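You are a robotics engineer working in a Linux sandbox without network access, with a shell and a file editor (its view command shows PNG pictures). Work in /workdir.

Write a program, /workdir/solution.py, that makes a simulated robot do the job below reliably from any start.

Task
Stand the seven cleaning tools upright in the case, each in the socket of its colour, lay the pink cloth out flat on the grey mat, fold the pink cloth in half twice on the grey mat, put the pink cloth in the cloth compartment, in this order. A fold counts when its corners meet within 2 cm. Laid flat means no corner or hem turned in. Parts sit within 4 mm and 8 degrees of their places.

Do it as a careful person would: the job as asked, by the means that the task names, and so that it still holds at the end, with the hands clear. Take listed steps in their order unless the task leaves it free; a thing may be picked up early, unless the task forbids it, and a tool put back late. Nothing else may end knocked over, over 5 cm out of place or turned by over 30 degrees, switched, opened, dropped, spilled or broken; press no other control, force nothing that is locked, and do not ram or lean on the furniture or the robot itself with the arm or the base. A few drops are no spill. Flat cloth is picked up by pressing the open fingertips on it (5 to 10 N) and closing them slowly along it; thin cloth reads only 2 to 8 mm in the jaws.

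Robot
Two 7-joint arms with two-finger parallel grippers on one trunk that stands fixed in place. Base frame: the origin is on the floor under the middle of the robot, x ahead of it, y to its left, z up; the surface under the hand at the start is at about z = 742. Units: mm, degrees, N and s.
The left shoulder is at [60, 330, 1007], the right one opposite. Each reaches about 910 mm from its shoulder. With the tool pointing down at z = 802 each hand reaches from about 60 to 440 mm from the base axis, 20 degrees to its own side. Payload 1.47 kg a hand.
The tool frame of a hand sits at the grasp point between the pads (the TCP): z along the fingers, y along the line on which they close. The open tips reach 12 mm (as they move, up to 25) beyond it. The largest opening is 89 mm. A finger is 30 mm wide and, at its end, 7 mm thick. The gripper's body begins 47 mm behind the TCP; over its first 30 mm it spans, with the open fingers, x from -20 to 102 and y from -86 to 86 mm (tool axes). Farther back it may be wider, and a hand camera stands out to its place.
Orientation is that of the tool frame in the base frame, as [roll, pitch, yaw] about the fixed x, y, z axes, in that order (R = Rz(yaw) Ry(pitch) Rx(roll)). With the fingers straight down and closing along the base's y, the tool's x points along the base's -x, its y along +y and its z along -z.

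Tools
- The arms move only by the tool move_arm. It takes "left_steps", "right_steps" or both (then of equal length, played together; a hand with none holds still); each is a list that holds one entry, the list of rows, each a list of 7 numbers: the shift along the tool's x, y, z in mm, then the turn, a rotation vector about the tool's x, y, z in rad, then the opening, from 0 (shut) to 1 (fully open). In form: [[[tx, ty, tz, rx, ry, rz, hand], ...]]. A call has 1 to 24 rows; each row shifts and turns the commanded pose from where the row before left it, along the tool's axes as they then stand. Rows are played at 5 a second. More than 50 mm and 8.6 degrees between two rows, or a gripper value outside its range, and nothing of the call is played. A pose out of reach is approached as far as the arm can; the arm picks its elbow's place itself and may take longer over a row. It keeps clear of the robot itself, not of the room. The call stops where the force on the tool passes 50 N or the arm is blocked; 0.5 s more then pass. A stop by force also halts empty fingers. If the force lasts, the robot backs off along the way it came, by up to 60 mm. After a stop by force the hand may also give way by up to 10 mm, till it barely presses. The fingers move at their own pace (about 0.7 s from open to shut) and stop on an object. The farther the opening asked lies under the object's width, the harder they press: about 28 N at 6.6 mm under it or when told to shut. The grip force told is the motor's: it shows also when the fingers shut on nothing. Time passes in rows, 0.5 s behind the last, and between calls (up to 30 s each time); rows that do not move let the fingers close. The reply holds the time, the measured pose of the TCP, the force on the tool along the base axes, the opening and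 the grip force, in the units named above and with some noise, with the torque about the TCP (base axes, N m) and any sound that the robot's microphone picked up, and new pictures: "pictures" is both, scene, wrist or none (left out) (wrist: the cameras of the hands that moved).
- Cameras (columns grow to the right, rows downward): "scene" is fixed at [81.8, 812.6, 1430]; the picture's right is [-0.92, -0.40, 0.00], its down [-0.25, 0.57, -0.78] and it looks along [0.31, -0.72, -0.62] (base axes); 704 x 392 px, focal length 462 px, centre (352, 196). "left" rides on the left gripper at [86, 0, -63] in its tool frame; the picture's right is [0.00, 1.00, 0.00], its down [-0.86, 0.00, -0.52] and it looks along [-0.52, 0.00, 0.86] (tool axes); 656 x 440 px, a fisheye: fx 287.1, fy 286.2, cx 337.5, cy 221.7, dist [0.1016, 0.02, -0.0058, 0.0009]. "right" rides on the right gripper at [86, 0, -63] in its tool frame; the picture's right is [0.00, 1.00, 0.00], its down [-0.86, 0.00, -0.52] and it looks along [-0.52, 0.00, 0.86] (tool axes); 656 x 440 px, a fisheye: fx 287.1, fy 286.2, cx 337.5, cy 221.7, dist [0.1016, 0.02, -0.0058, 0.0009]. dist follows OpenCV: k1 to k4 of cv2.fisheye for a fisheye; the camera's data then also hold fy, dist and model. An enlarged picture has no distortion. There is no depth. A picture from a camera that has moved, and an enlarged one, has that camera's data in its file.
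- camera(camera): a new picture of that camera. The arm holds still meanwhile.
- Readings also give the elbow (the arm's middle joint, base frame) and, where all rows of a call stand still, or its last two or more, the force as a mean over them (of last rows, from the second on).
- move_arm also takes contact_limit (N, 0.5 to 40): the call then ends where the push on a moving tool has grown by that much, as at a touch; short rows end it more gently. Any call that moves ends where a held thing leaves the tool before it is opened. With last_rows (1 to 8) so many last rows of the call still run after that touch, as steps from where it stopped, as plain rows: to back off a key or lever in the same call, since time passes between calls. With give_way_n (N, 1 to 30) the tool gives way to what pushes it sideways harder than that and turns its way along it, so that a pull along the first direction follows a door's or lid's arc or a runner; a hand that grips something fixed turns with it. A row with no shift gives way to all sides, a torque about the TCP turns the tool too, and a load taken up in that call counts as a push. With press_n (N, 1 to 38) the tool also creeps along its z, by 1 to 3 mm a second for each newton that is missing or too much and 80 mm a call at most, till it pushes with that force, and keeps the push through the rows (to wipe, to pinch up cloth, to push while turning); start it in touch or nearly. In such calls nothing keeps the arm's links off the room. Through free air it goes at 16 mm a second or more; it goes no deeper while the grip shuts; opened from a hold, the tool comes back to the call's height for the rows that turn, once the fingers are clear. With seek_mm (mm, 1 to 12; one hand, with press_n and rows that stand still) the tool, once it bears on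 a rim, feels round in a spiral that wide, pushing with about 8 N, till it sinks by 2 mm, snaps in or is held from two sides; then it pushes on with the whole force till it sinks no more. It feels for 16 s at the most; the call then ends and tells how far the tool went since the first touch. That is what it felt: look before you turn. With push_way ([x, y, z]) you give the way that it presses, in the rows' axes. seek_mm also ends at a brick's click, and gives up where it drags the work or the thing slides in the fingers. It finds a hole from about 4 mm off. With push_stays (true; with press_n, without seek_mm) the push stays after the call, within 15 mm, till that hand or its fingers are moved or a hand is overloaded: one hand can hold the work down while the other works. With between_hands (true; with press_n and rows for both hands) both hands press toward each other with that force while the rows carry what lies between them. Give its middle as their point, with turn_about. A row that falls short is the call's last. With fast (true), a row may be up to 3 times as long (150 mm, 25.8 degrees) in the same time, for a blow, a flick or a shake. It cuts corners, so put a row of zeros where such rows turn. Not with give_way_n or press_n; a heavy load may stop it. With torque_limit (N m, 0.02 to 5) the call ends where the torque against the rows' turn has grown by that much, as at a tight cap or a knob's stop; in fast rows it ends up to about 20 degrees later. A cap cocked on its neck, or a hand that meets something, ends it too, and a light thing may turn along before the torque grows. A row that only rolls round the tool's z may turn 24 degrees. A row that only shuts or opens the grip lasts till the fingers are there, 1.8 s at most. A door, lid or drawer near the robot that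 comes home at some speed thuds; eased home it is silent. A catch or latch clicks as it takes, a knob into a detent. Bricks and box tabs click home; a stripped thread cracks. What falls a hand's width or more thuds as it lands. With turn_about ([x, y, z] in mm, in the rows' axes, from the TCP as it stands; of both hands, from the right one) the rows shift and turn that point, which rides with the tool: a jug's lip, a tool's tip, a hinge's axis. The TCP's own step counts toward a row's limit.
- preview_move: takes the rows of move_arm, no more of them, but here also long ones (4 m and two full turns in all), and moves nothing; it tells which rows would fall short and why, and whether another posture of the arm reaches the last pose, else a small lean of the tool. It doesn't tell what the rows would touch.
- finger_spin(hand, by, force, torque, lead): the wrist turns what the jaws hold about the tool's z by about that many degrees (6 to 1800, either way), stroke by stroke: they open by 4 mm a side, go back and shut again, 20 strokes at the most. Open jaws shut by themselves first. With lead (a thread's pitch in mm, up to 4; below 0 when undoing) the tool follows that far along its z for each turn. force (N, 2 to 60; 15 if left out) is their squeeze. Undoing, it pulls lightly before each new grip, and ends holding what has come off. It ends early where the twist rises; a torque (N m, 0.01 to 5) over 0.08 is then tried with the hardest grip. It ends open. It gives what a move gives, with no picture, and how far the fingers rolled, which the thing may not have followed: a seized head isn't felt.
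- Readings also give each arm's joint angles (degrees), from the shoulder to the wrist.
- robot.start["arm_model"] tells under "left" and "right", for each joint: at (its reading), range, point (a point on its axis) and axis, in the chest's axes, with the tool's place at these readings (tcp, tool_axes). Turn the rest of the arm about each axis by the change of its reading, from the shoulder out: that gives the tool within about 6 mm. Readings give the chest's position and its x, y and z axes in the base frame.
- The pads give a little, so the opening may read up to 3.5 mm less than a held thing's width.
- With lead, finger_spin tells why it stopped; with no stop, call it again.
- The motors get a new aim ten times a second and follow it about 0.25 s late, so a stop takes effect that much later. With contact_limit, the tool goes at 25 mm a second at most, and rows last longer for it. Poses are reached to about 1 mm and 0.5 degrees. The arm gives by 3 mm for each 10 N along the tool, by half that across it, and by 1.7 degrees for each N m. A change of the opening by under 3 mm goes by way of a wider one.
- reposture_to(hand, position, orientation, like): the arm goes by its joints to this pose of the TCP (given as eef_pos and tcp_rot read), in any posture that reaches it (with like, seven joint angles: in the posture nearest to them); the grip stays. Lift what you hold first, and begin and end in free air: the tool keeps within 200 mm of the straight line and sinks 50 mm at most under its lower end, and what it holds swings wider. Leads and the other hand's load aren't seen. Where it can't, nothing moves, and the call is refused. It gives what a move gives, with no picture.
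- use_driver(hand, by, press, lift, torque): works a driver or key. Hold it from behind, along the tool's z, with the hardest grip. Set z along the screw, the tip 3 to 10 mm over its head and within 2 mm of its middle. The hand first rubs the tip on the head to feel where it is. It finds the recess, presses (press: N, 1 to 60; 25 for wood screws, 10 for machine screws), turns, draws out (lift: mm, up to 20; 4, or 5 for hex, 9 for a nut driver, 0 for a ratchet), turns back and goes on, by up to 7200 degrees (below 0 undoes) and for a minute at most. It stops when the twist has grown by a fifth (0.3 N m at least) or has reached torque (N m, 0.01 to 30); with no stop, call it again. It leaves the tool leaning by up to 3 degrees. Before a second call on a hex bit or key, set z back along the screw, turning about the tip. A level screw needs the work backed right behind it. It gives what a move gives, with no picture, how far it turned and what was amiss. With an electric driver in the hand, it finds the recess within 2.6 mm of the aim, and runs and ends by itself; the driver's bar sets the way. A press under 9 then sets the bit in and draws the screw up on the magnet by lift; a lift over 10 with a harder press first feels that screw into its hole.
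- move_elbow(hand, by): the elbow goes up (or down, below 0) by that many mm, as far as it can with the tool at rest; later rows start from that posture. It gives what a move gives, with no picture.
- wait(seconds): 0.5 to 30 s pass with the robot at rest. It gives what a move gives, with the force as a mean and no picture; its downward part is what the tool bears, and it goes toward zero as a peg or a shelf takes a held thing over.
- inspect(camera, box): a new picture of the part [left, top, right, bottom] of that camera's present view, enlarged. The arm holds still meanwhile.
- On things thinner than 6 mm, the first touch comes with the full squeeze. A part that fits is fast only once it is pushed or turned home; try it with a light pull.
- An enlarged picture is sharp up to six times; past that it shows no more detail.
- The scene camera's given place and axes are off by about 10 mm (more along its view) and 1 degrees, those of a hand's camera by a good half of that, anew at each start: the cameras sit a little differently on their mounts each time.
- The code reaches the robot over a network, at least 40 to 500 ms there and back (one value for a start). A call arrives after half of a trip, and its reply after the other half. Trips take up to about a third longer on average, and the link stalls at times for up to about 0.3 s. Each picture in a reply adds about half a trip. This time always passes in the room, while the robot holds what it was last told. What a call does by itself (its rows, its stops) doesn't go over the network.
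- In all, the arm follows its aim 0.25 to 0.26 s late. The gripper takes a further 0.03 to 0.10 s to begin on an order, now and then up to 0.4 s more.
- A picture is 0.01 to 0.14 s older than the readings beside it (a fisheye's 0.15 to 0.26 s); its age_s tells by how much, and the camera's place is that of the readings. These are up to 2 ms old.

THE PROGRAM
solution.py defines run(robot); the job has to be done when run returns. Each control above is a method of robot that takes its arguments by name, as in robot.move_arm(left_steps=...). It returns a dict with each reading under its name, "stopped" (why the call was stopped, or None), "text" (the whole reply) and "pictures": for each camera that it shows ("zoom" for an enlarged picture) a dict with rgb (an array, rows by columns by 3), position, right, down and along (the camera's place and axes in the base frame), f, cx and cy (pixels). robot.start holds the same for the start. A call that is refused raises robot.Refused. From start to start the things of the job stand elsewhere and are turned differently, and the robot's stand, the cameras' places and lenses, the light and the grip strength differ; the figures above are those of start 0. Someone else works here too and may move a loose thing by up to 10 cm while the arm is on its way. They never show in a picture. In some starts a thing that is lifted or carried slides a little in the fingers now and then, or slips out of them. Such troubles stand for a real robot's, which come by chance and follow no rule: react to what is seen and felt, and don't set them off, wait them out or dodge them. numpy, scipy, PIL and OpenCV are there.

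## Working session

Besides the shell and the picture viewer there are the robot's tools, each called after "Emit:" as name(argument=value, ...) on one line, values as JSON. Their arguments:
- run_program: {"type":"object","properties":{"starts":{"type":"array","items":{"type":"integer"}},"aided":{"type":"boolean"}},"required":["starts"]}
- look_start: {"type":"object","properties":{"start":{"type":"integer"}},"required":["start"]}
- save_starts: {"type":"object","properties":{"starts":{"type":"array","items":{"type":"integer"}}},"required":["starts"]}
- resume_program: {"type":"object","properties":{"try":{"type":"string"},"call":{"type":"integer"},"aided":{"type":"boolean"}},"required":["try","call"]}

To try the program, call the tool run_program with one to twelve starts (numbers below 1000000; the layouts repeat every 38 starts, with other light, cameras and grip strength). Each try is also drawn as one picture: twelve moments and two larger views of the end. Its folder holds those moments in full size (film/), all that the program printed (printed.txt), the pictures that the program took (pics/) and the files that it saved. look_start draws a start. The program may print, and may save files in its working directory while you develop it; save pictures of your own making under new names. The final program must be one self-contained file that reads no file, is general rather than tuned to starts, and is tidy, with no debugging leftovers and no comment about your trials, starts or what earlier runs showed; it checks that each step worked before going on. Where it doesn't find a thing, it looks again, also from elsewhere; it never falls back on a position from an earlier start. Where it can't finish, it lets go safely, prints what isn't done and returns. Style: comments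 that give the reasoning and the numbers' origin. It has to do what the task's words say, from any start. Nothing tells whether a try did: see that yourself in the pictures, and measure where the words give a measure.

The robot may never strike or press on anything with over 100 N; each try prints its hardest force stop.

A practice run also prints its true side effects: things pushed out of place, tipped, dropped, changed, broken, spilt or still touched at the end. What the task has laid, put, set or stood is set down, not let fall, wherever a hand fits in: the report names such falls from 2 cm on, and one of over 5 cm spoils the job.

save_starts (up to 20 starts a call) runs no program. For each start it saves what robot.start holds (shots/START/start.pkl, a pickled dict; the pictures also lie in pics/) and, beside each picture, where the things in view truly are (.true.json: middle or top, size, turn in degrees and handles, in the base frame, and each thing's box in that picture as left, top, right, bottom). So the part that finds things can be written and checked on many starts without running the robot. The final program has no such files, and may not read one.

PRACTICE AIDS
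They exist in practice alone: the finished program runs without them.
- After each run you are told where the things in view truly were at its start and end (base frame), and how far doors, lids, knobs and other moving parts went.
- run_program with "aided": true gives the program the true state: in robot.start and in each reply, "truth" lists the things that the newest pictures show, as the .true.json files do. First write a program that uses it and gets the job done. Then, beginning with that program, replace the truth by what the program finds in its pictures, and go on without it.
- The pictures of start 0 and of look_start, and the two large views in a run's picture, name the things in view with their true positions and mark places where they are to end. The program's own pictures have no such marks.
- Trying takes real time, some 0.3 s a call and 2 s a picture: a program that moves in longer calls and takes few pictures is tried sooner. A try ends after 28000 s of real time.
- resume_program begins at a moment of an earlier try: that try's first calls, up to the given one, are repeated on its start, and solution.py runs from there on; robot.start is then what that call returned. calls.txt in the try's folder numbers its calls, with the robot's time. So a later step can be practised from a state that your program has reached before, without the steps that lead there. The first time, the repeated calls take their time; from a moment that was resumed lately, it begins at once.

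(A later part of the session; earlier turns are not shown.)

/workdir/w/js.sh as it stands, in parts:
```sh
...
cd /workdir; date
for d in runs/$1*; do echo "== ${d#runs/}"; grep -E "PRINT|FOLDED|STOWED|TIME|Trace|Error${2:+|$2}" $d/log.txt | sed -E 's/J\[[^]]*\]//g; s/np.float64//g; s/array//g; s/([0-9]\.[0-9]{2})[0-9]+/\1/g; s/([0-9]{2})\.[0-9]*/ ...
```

View /workdir/w/a.png

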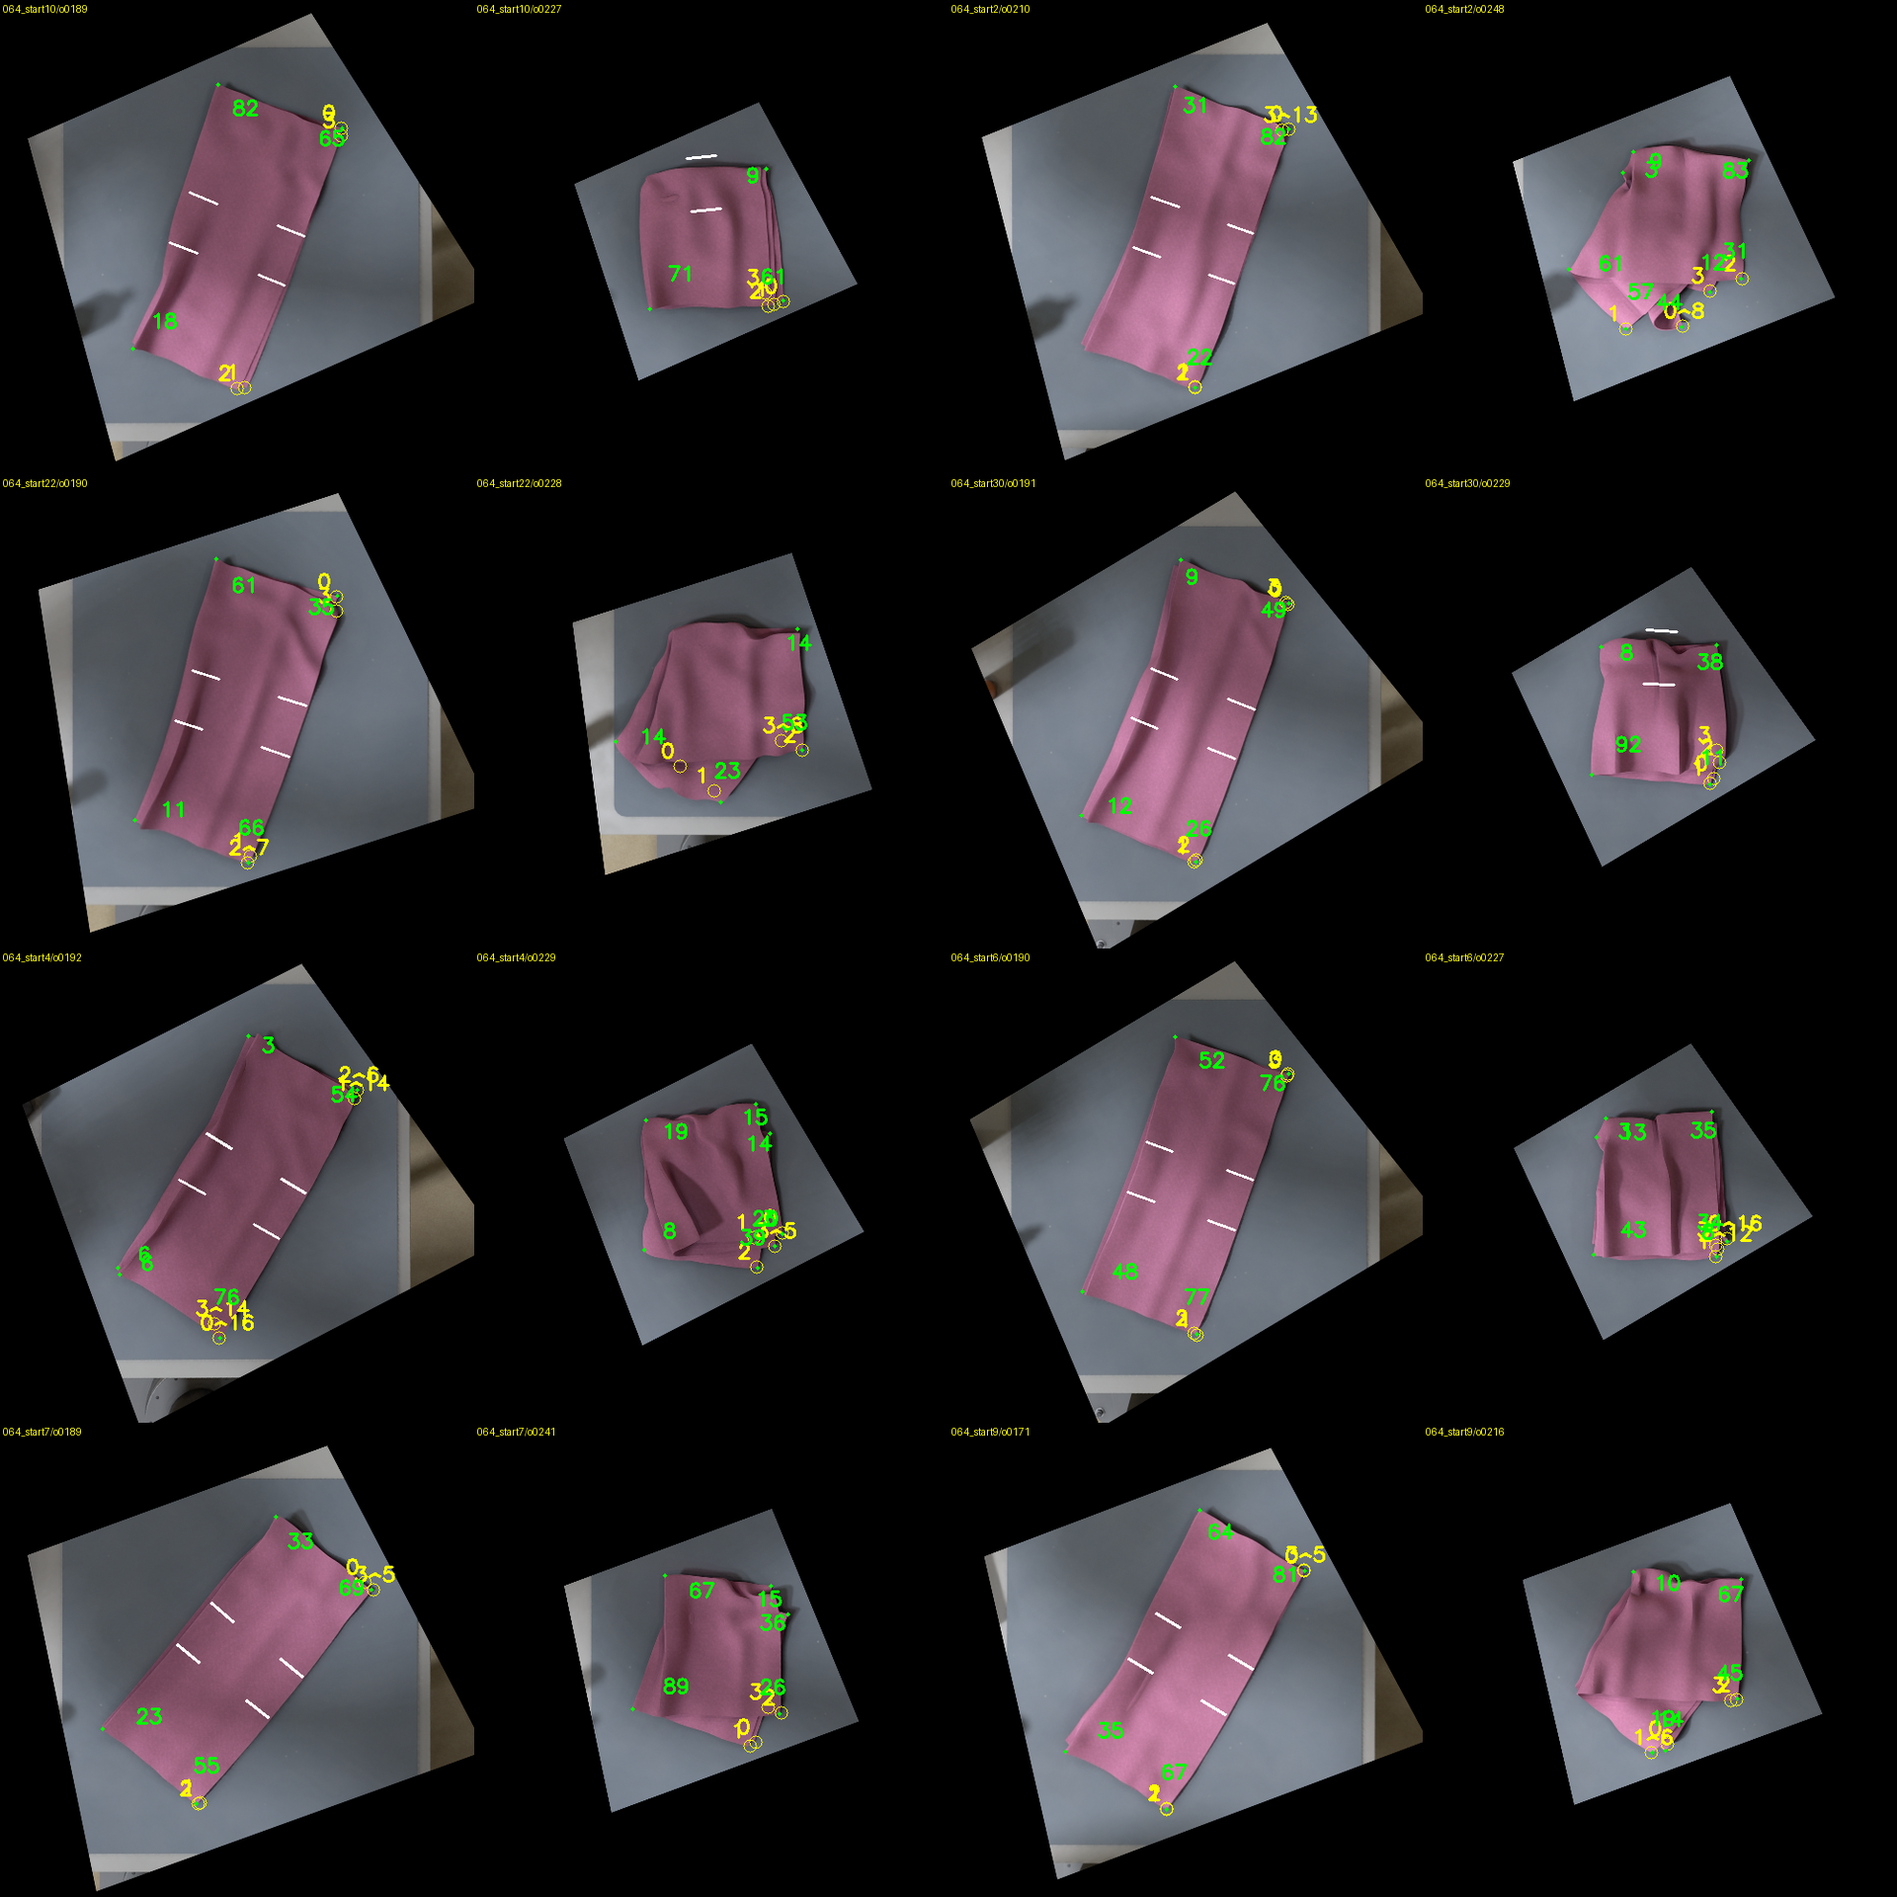

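```bash
cd /workdir && python3 w/mont.py 4 480 $(for s in 10 2 22 30 9 7; do ls runs/064_start$s/e0*.png | sed -n '1p;$p'; done) $(for s in 10 22; do ls runs/064_start$s/t0*.png; done); grep -h "press_n': 5" runs/064_start{10,2,22,7}/log.txt | grep -v "e_arm 8 " | sed -E 's/J\[[^]]*\]//g; s/ +/ /g; s/M\[[^]]*\] rot\[[^]]*\]//g' | cut -c1-170
```

```text
[138 251s] . e_arm 19 {'press_n': 5.0} 19r L [688. -35.9 768.1] F[-3.6 -0.2 5. ]  g0.0/20 R [ 679.1 -269.3 769.9] F[-4.9 1. 7.4]  g0.0/21 
[155 281s] . e_arm 11 {'press_n': 5.0} 11r L [686.4 20.7 769.6] F[-1.9 -4.5 7.1]  g0.2/22 R [450.8 29.3 768.2] F[ 1.1 -3. 3.5]  g0.0/22 
[201 373s] . e_arm 4 {'press_n': 5.0} 5r R [ 552.1 -116.9 769.4] F[ 0.1 -1. 3.1]  g57.7/1 
[142 276s] . e_arm 19 {'press_n': 5.0} 19r L [638.5 -82.3 768.2] F[-4.3 -2. 6.5]  g0.0/18 R [ 641. -289.4 769.8] F[-4.7 1.9 7.7]  g0.1/17 
[176 338s] . e_arm 9 {'press_n': 5.0} 9r L [367.2 -26.6 769.9] F[ 5.4 -1. 7.4]  g0.1/18 R [ 372.5 -260.2 769.2] F[4.7 0.3 6.5]  g0.0/16 
[222 432s] . e_arm 4 {'press_n': 5.0} 3r R [ 509.6 -166. 769.4] F[ 0.5 -1.2 1.9]  g57.7/0 
[139 258s] . e_arm 19 {'press_n': 5.0} 24r L [734.9 -85.7 769.3] F[-3.6 -0.4 3.6]  g0.0/21 R [ 724.9 -328.8 769.7] F[-5.5 0.4 8.8]  g0.0/17 
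[156 292s] . e_arm 10 {'press_n': 5.0} 10r L [510.9 -23.1 770.6] F[ 1.5 -7.4 9.8]  g0.2/21 R [744.3 -37.4 768.4] F[-0.9 -4.1 6.2]  g0.0/21 
[202 383s] . e_arm 5 {'press_n': 5.0} 5r R [ 595.2 -157.2 767.4] F[-0.7 -1.2 4.1]  g57.8/1 
[139 296s] . e_arm 19 {'press_n': 5.0} 16r L [702.4 -77.3 769. ] F[-2.5 -0.5 3.6]  g0.2/18 R [ 696.3 -314.5 769.7] F[-5.5 0.5 8.1]  g0.0/17 
[156 332s] . e_arm 9 {'press_n': 5.0} 7r L [705.6 -29.9 770.2] F[-2.8 -6. 8.9]  g0.0/18 R [471.2 -19.2 768.2] F[ 2.4 -3.9 4.1]  g0.1/18 
[201 435s] . e_arm 4 {'press_n': 5.0} 6r R [ 557.5 -164.2 768.4] F[-0.9 -0.6 1.1]  g56.8/0 
[208 447s] . e_arm 4 {'press_n': 5.0} 5r R [ 571.7 -146. 768.4] F[-2.2 -0.3 1.3]  g58.2/0 
[215 458s] . e_arm 3 {'press_n': 5.0} 4r R [ 572.7 -146.8 768.6] F[-0.2 -1.5 3.7]  g58.0/1 
```

View /workdir/w/a.png

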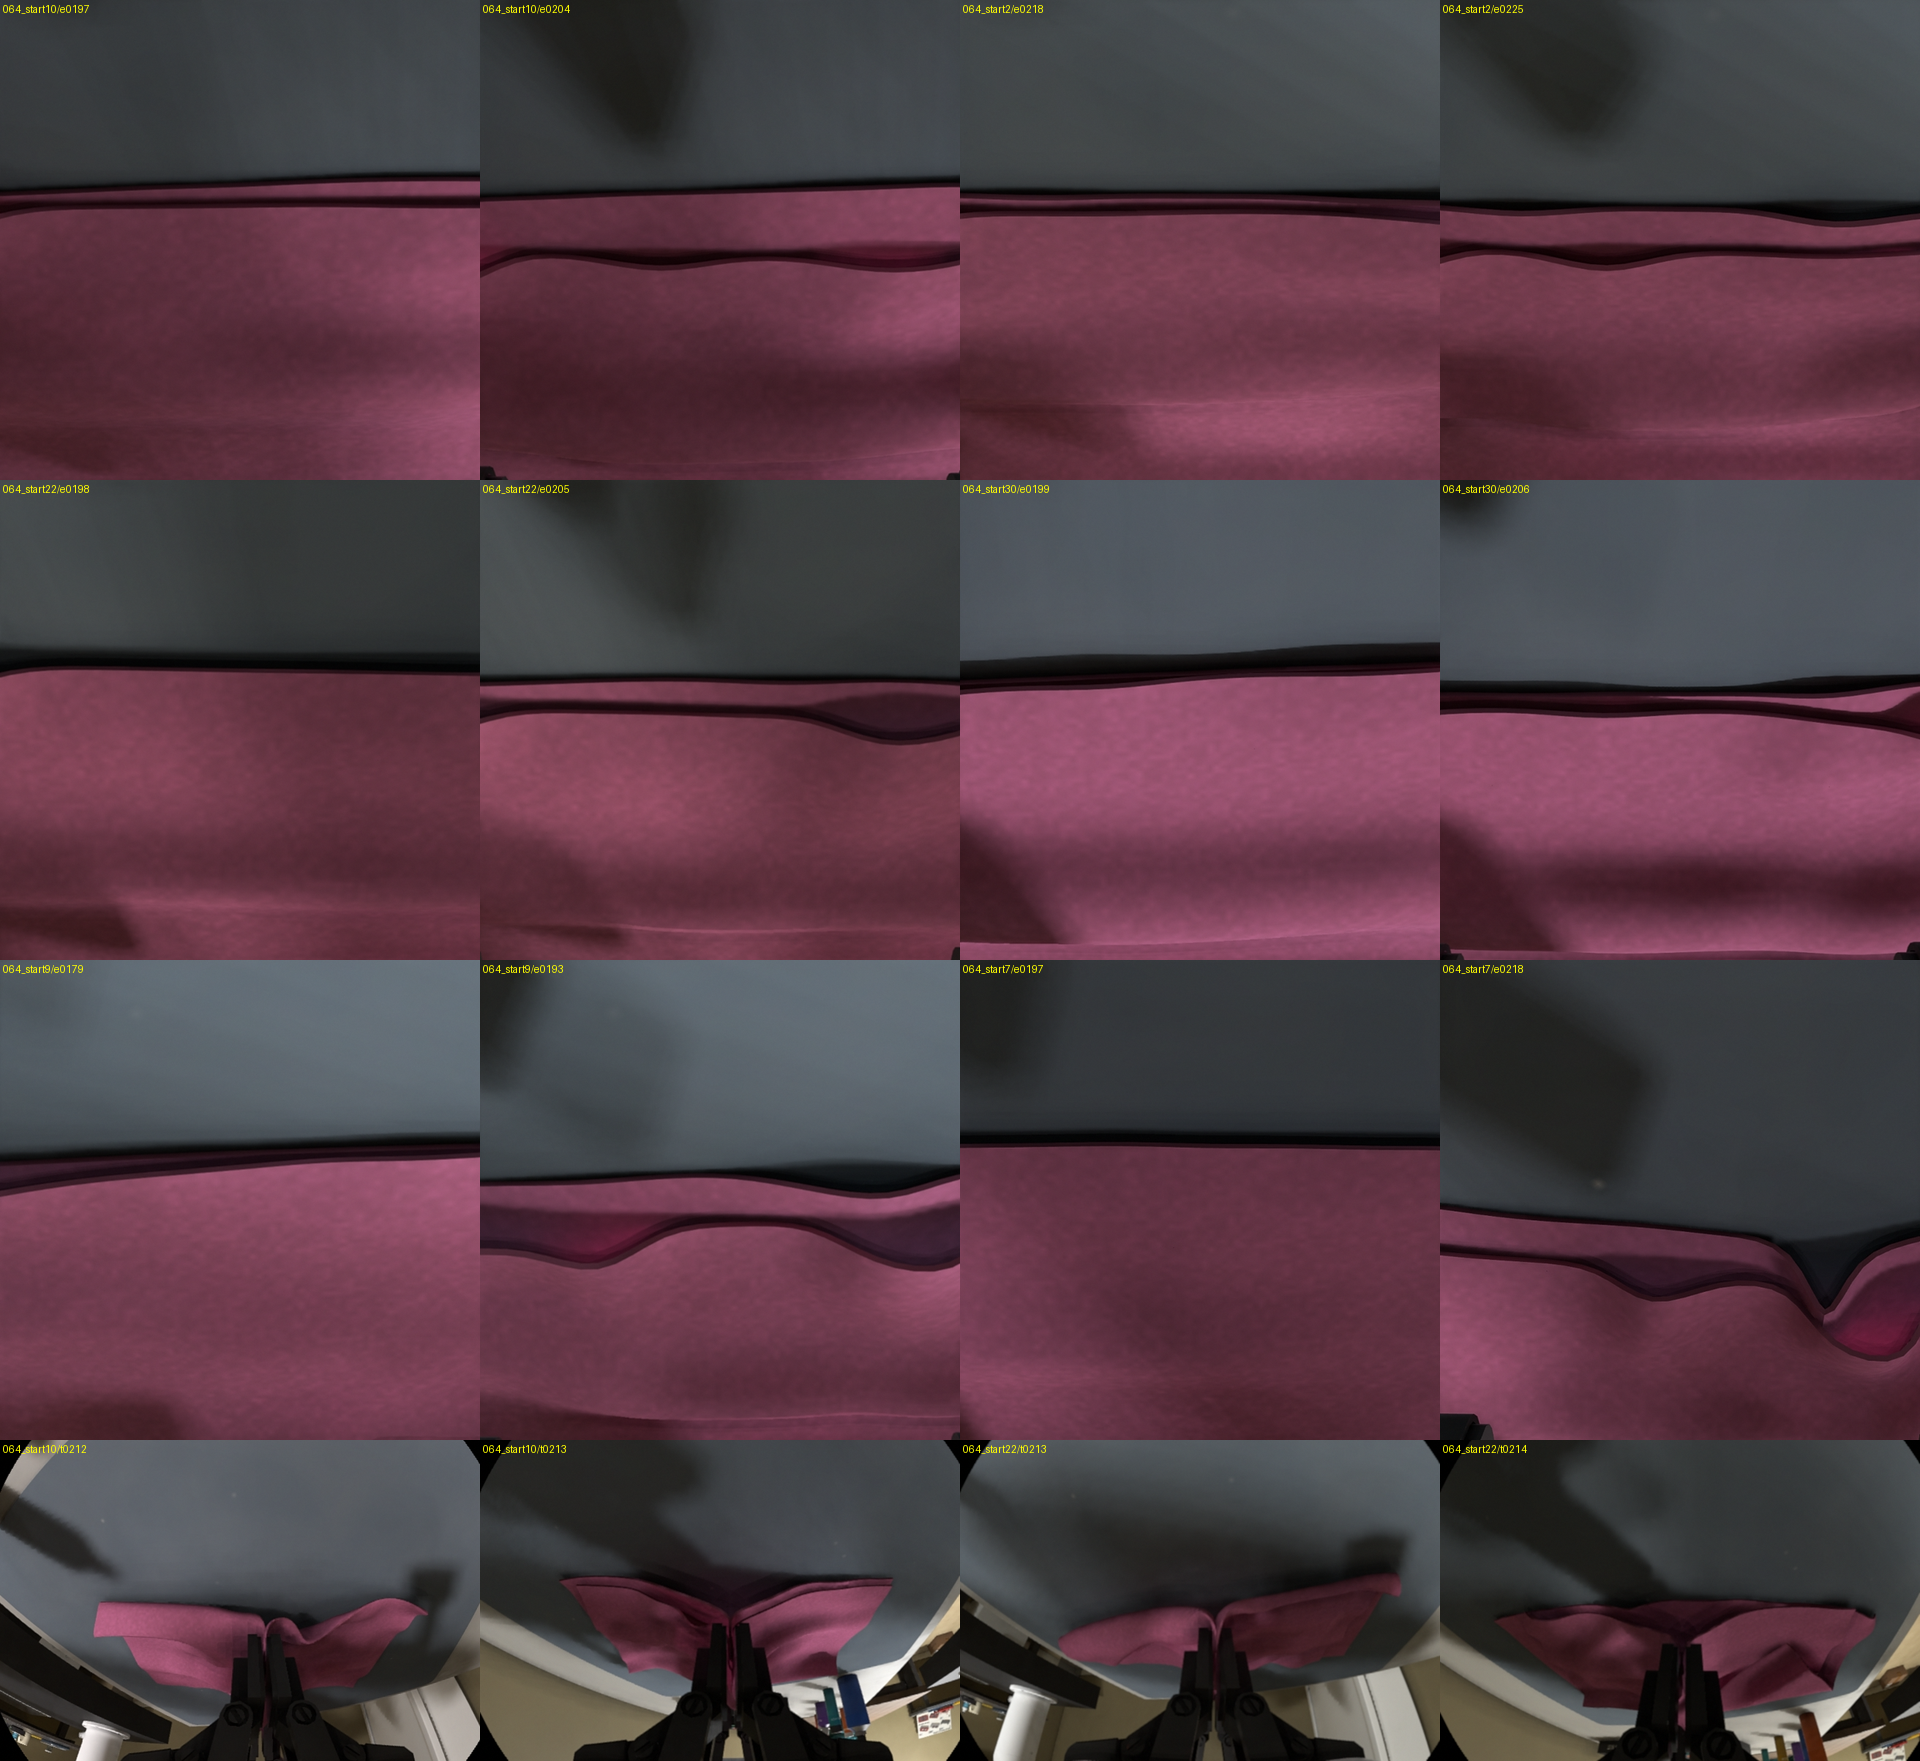

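```bash
cd /workdir && python3 w/mont.py 6 330 $(for s in 1 27 31 34; do ls runs/064_start$s/o0*.png | sed -n '2,7p'; done); for s in 1 27 31 34; do echo == $s; grep -E "anchor|far|apex|taut|pinched|\] end" runs/064_start$s/log.txt | sed -E 's/np.float64//g; s/array//g; s/([0-9]\.[0-9]{2})[0-9]+/\1/g; s/ +/ /g; s/, /,/g; s/ [0-9]+s\]/]/; s/corner.*//' | cut -c1-100 | head -12 | tr '\n' ';'; done
```

```text
== 1
[70] anchor right 1 [546.5 -53.7];[79] pinched r 3.0 ;[86] far 240.42 [((0.59),([237.9,-34.7]),([ 70.,222.]))] [(0.1),(0.17),(0.1),(0.16)];[94] pinched l 2.9 ;[99] taut 300.0 281.34;[108] apex 0.65 233.51 [1. 0.2] 0.06;[116] pinched l 10.7 ;[119] taut 245.0 215.93;[142] end [358.6 -12.6] [ 394.4 -291.4] ((0.25),(1.48)) 0.16;[142] anchor right 1 [555.6 -40.3];[151] pinched r 2.7 ;[158] far 283.19 [((0.66),([278.6,-50.5]),([ 64.5,109. ]))] [(0.42),(0.04),(0.42),(0.04)];== 27
[71] anchor right 1 [ 603.3 -113.8];[80] pinched r 3.1 ;[88] far 254.36 [((0.59),([254.2,-4.9]),([109.5,148. ]))] [(0.07),(0.04),(0.07),(0.04)];[96] pinched l 2.8 ;[100] taut 300.0 276.92;[108] apex 0.8 199.38 [1. 0.1] 0.08;[108] apex 0.48 230.65 [ 1. -0.4] 0.12;[116] pinched l 3.7 ;[119] taut 245.0 261.42;[142] end [427.3 -1.4] [ 427.7 -274. ] ((1.53),(1.85)) 0.55;[142] anchor right 1 [ 599.1 -162.4];[151] pinched r 2.4 ;== 31
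[71] anchor right 1 [612.5 -97.9];[80] pinched r 3.5 ;[87] far 208.56 [((0.7),([188.3,-65.6]),([49.5,61. ]))] [(0.75),(0.41),(0.68),(1.4)];[95] pinched l 2.9 ;[99] taut 300.0 231.58;[108] apex 0.82 223.11 [1. 0.2] 0.07;[108] apex 0.55 247.73 [-0. 1.] 0.32;[116] pinched l 2.4 ;[119] taut 245.0 204.98;[142] end [ 499.9 -364. ] [ 642.2 -132. ] ((0.98),(0.12)) 1.33;[142] end [430.7 -63.4] [ 432.1 -322.1] ((0.38),(0.94)) 0.14;[175] end [ 487.3 -356.1] [ 645.2 -137.8] ((1.84),(0.16)) 1.17;== 34
[70] anchor right 1 [560. -46.2];[79] pinched r 2.1 ;[86] far 236.76 [((0.74),([225.8,-65.1]),([36.5,42. ])),((0.53),([ 211.6,-105. ]),([ 42. ,178.5]))] ;[94] pinched l 1.9 ;[99] taut 300.0 256.03;[108] apex 0.67 198.67 [1. 0.1] 0.03;[108] apex 0.43 216.56 [1. 0.1] 0.26;[116] pinched l 2.2 ;[119] taut 245.0 180.86;[143] end [569.1 -87.8] [316. -78.] ((0.66),(0.66)) 0.3;[143] end [ 357.3 -282.9] [569.1 -87.8] ((1.98),(0.12)) 0.19;[143] anchor left -1 [400.1 -77.2];
```

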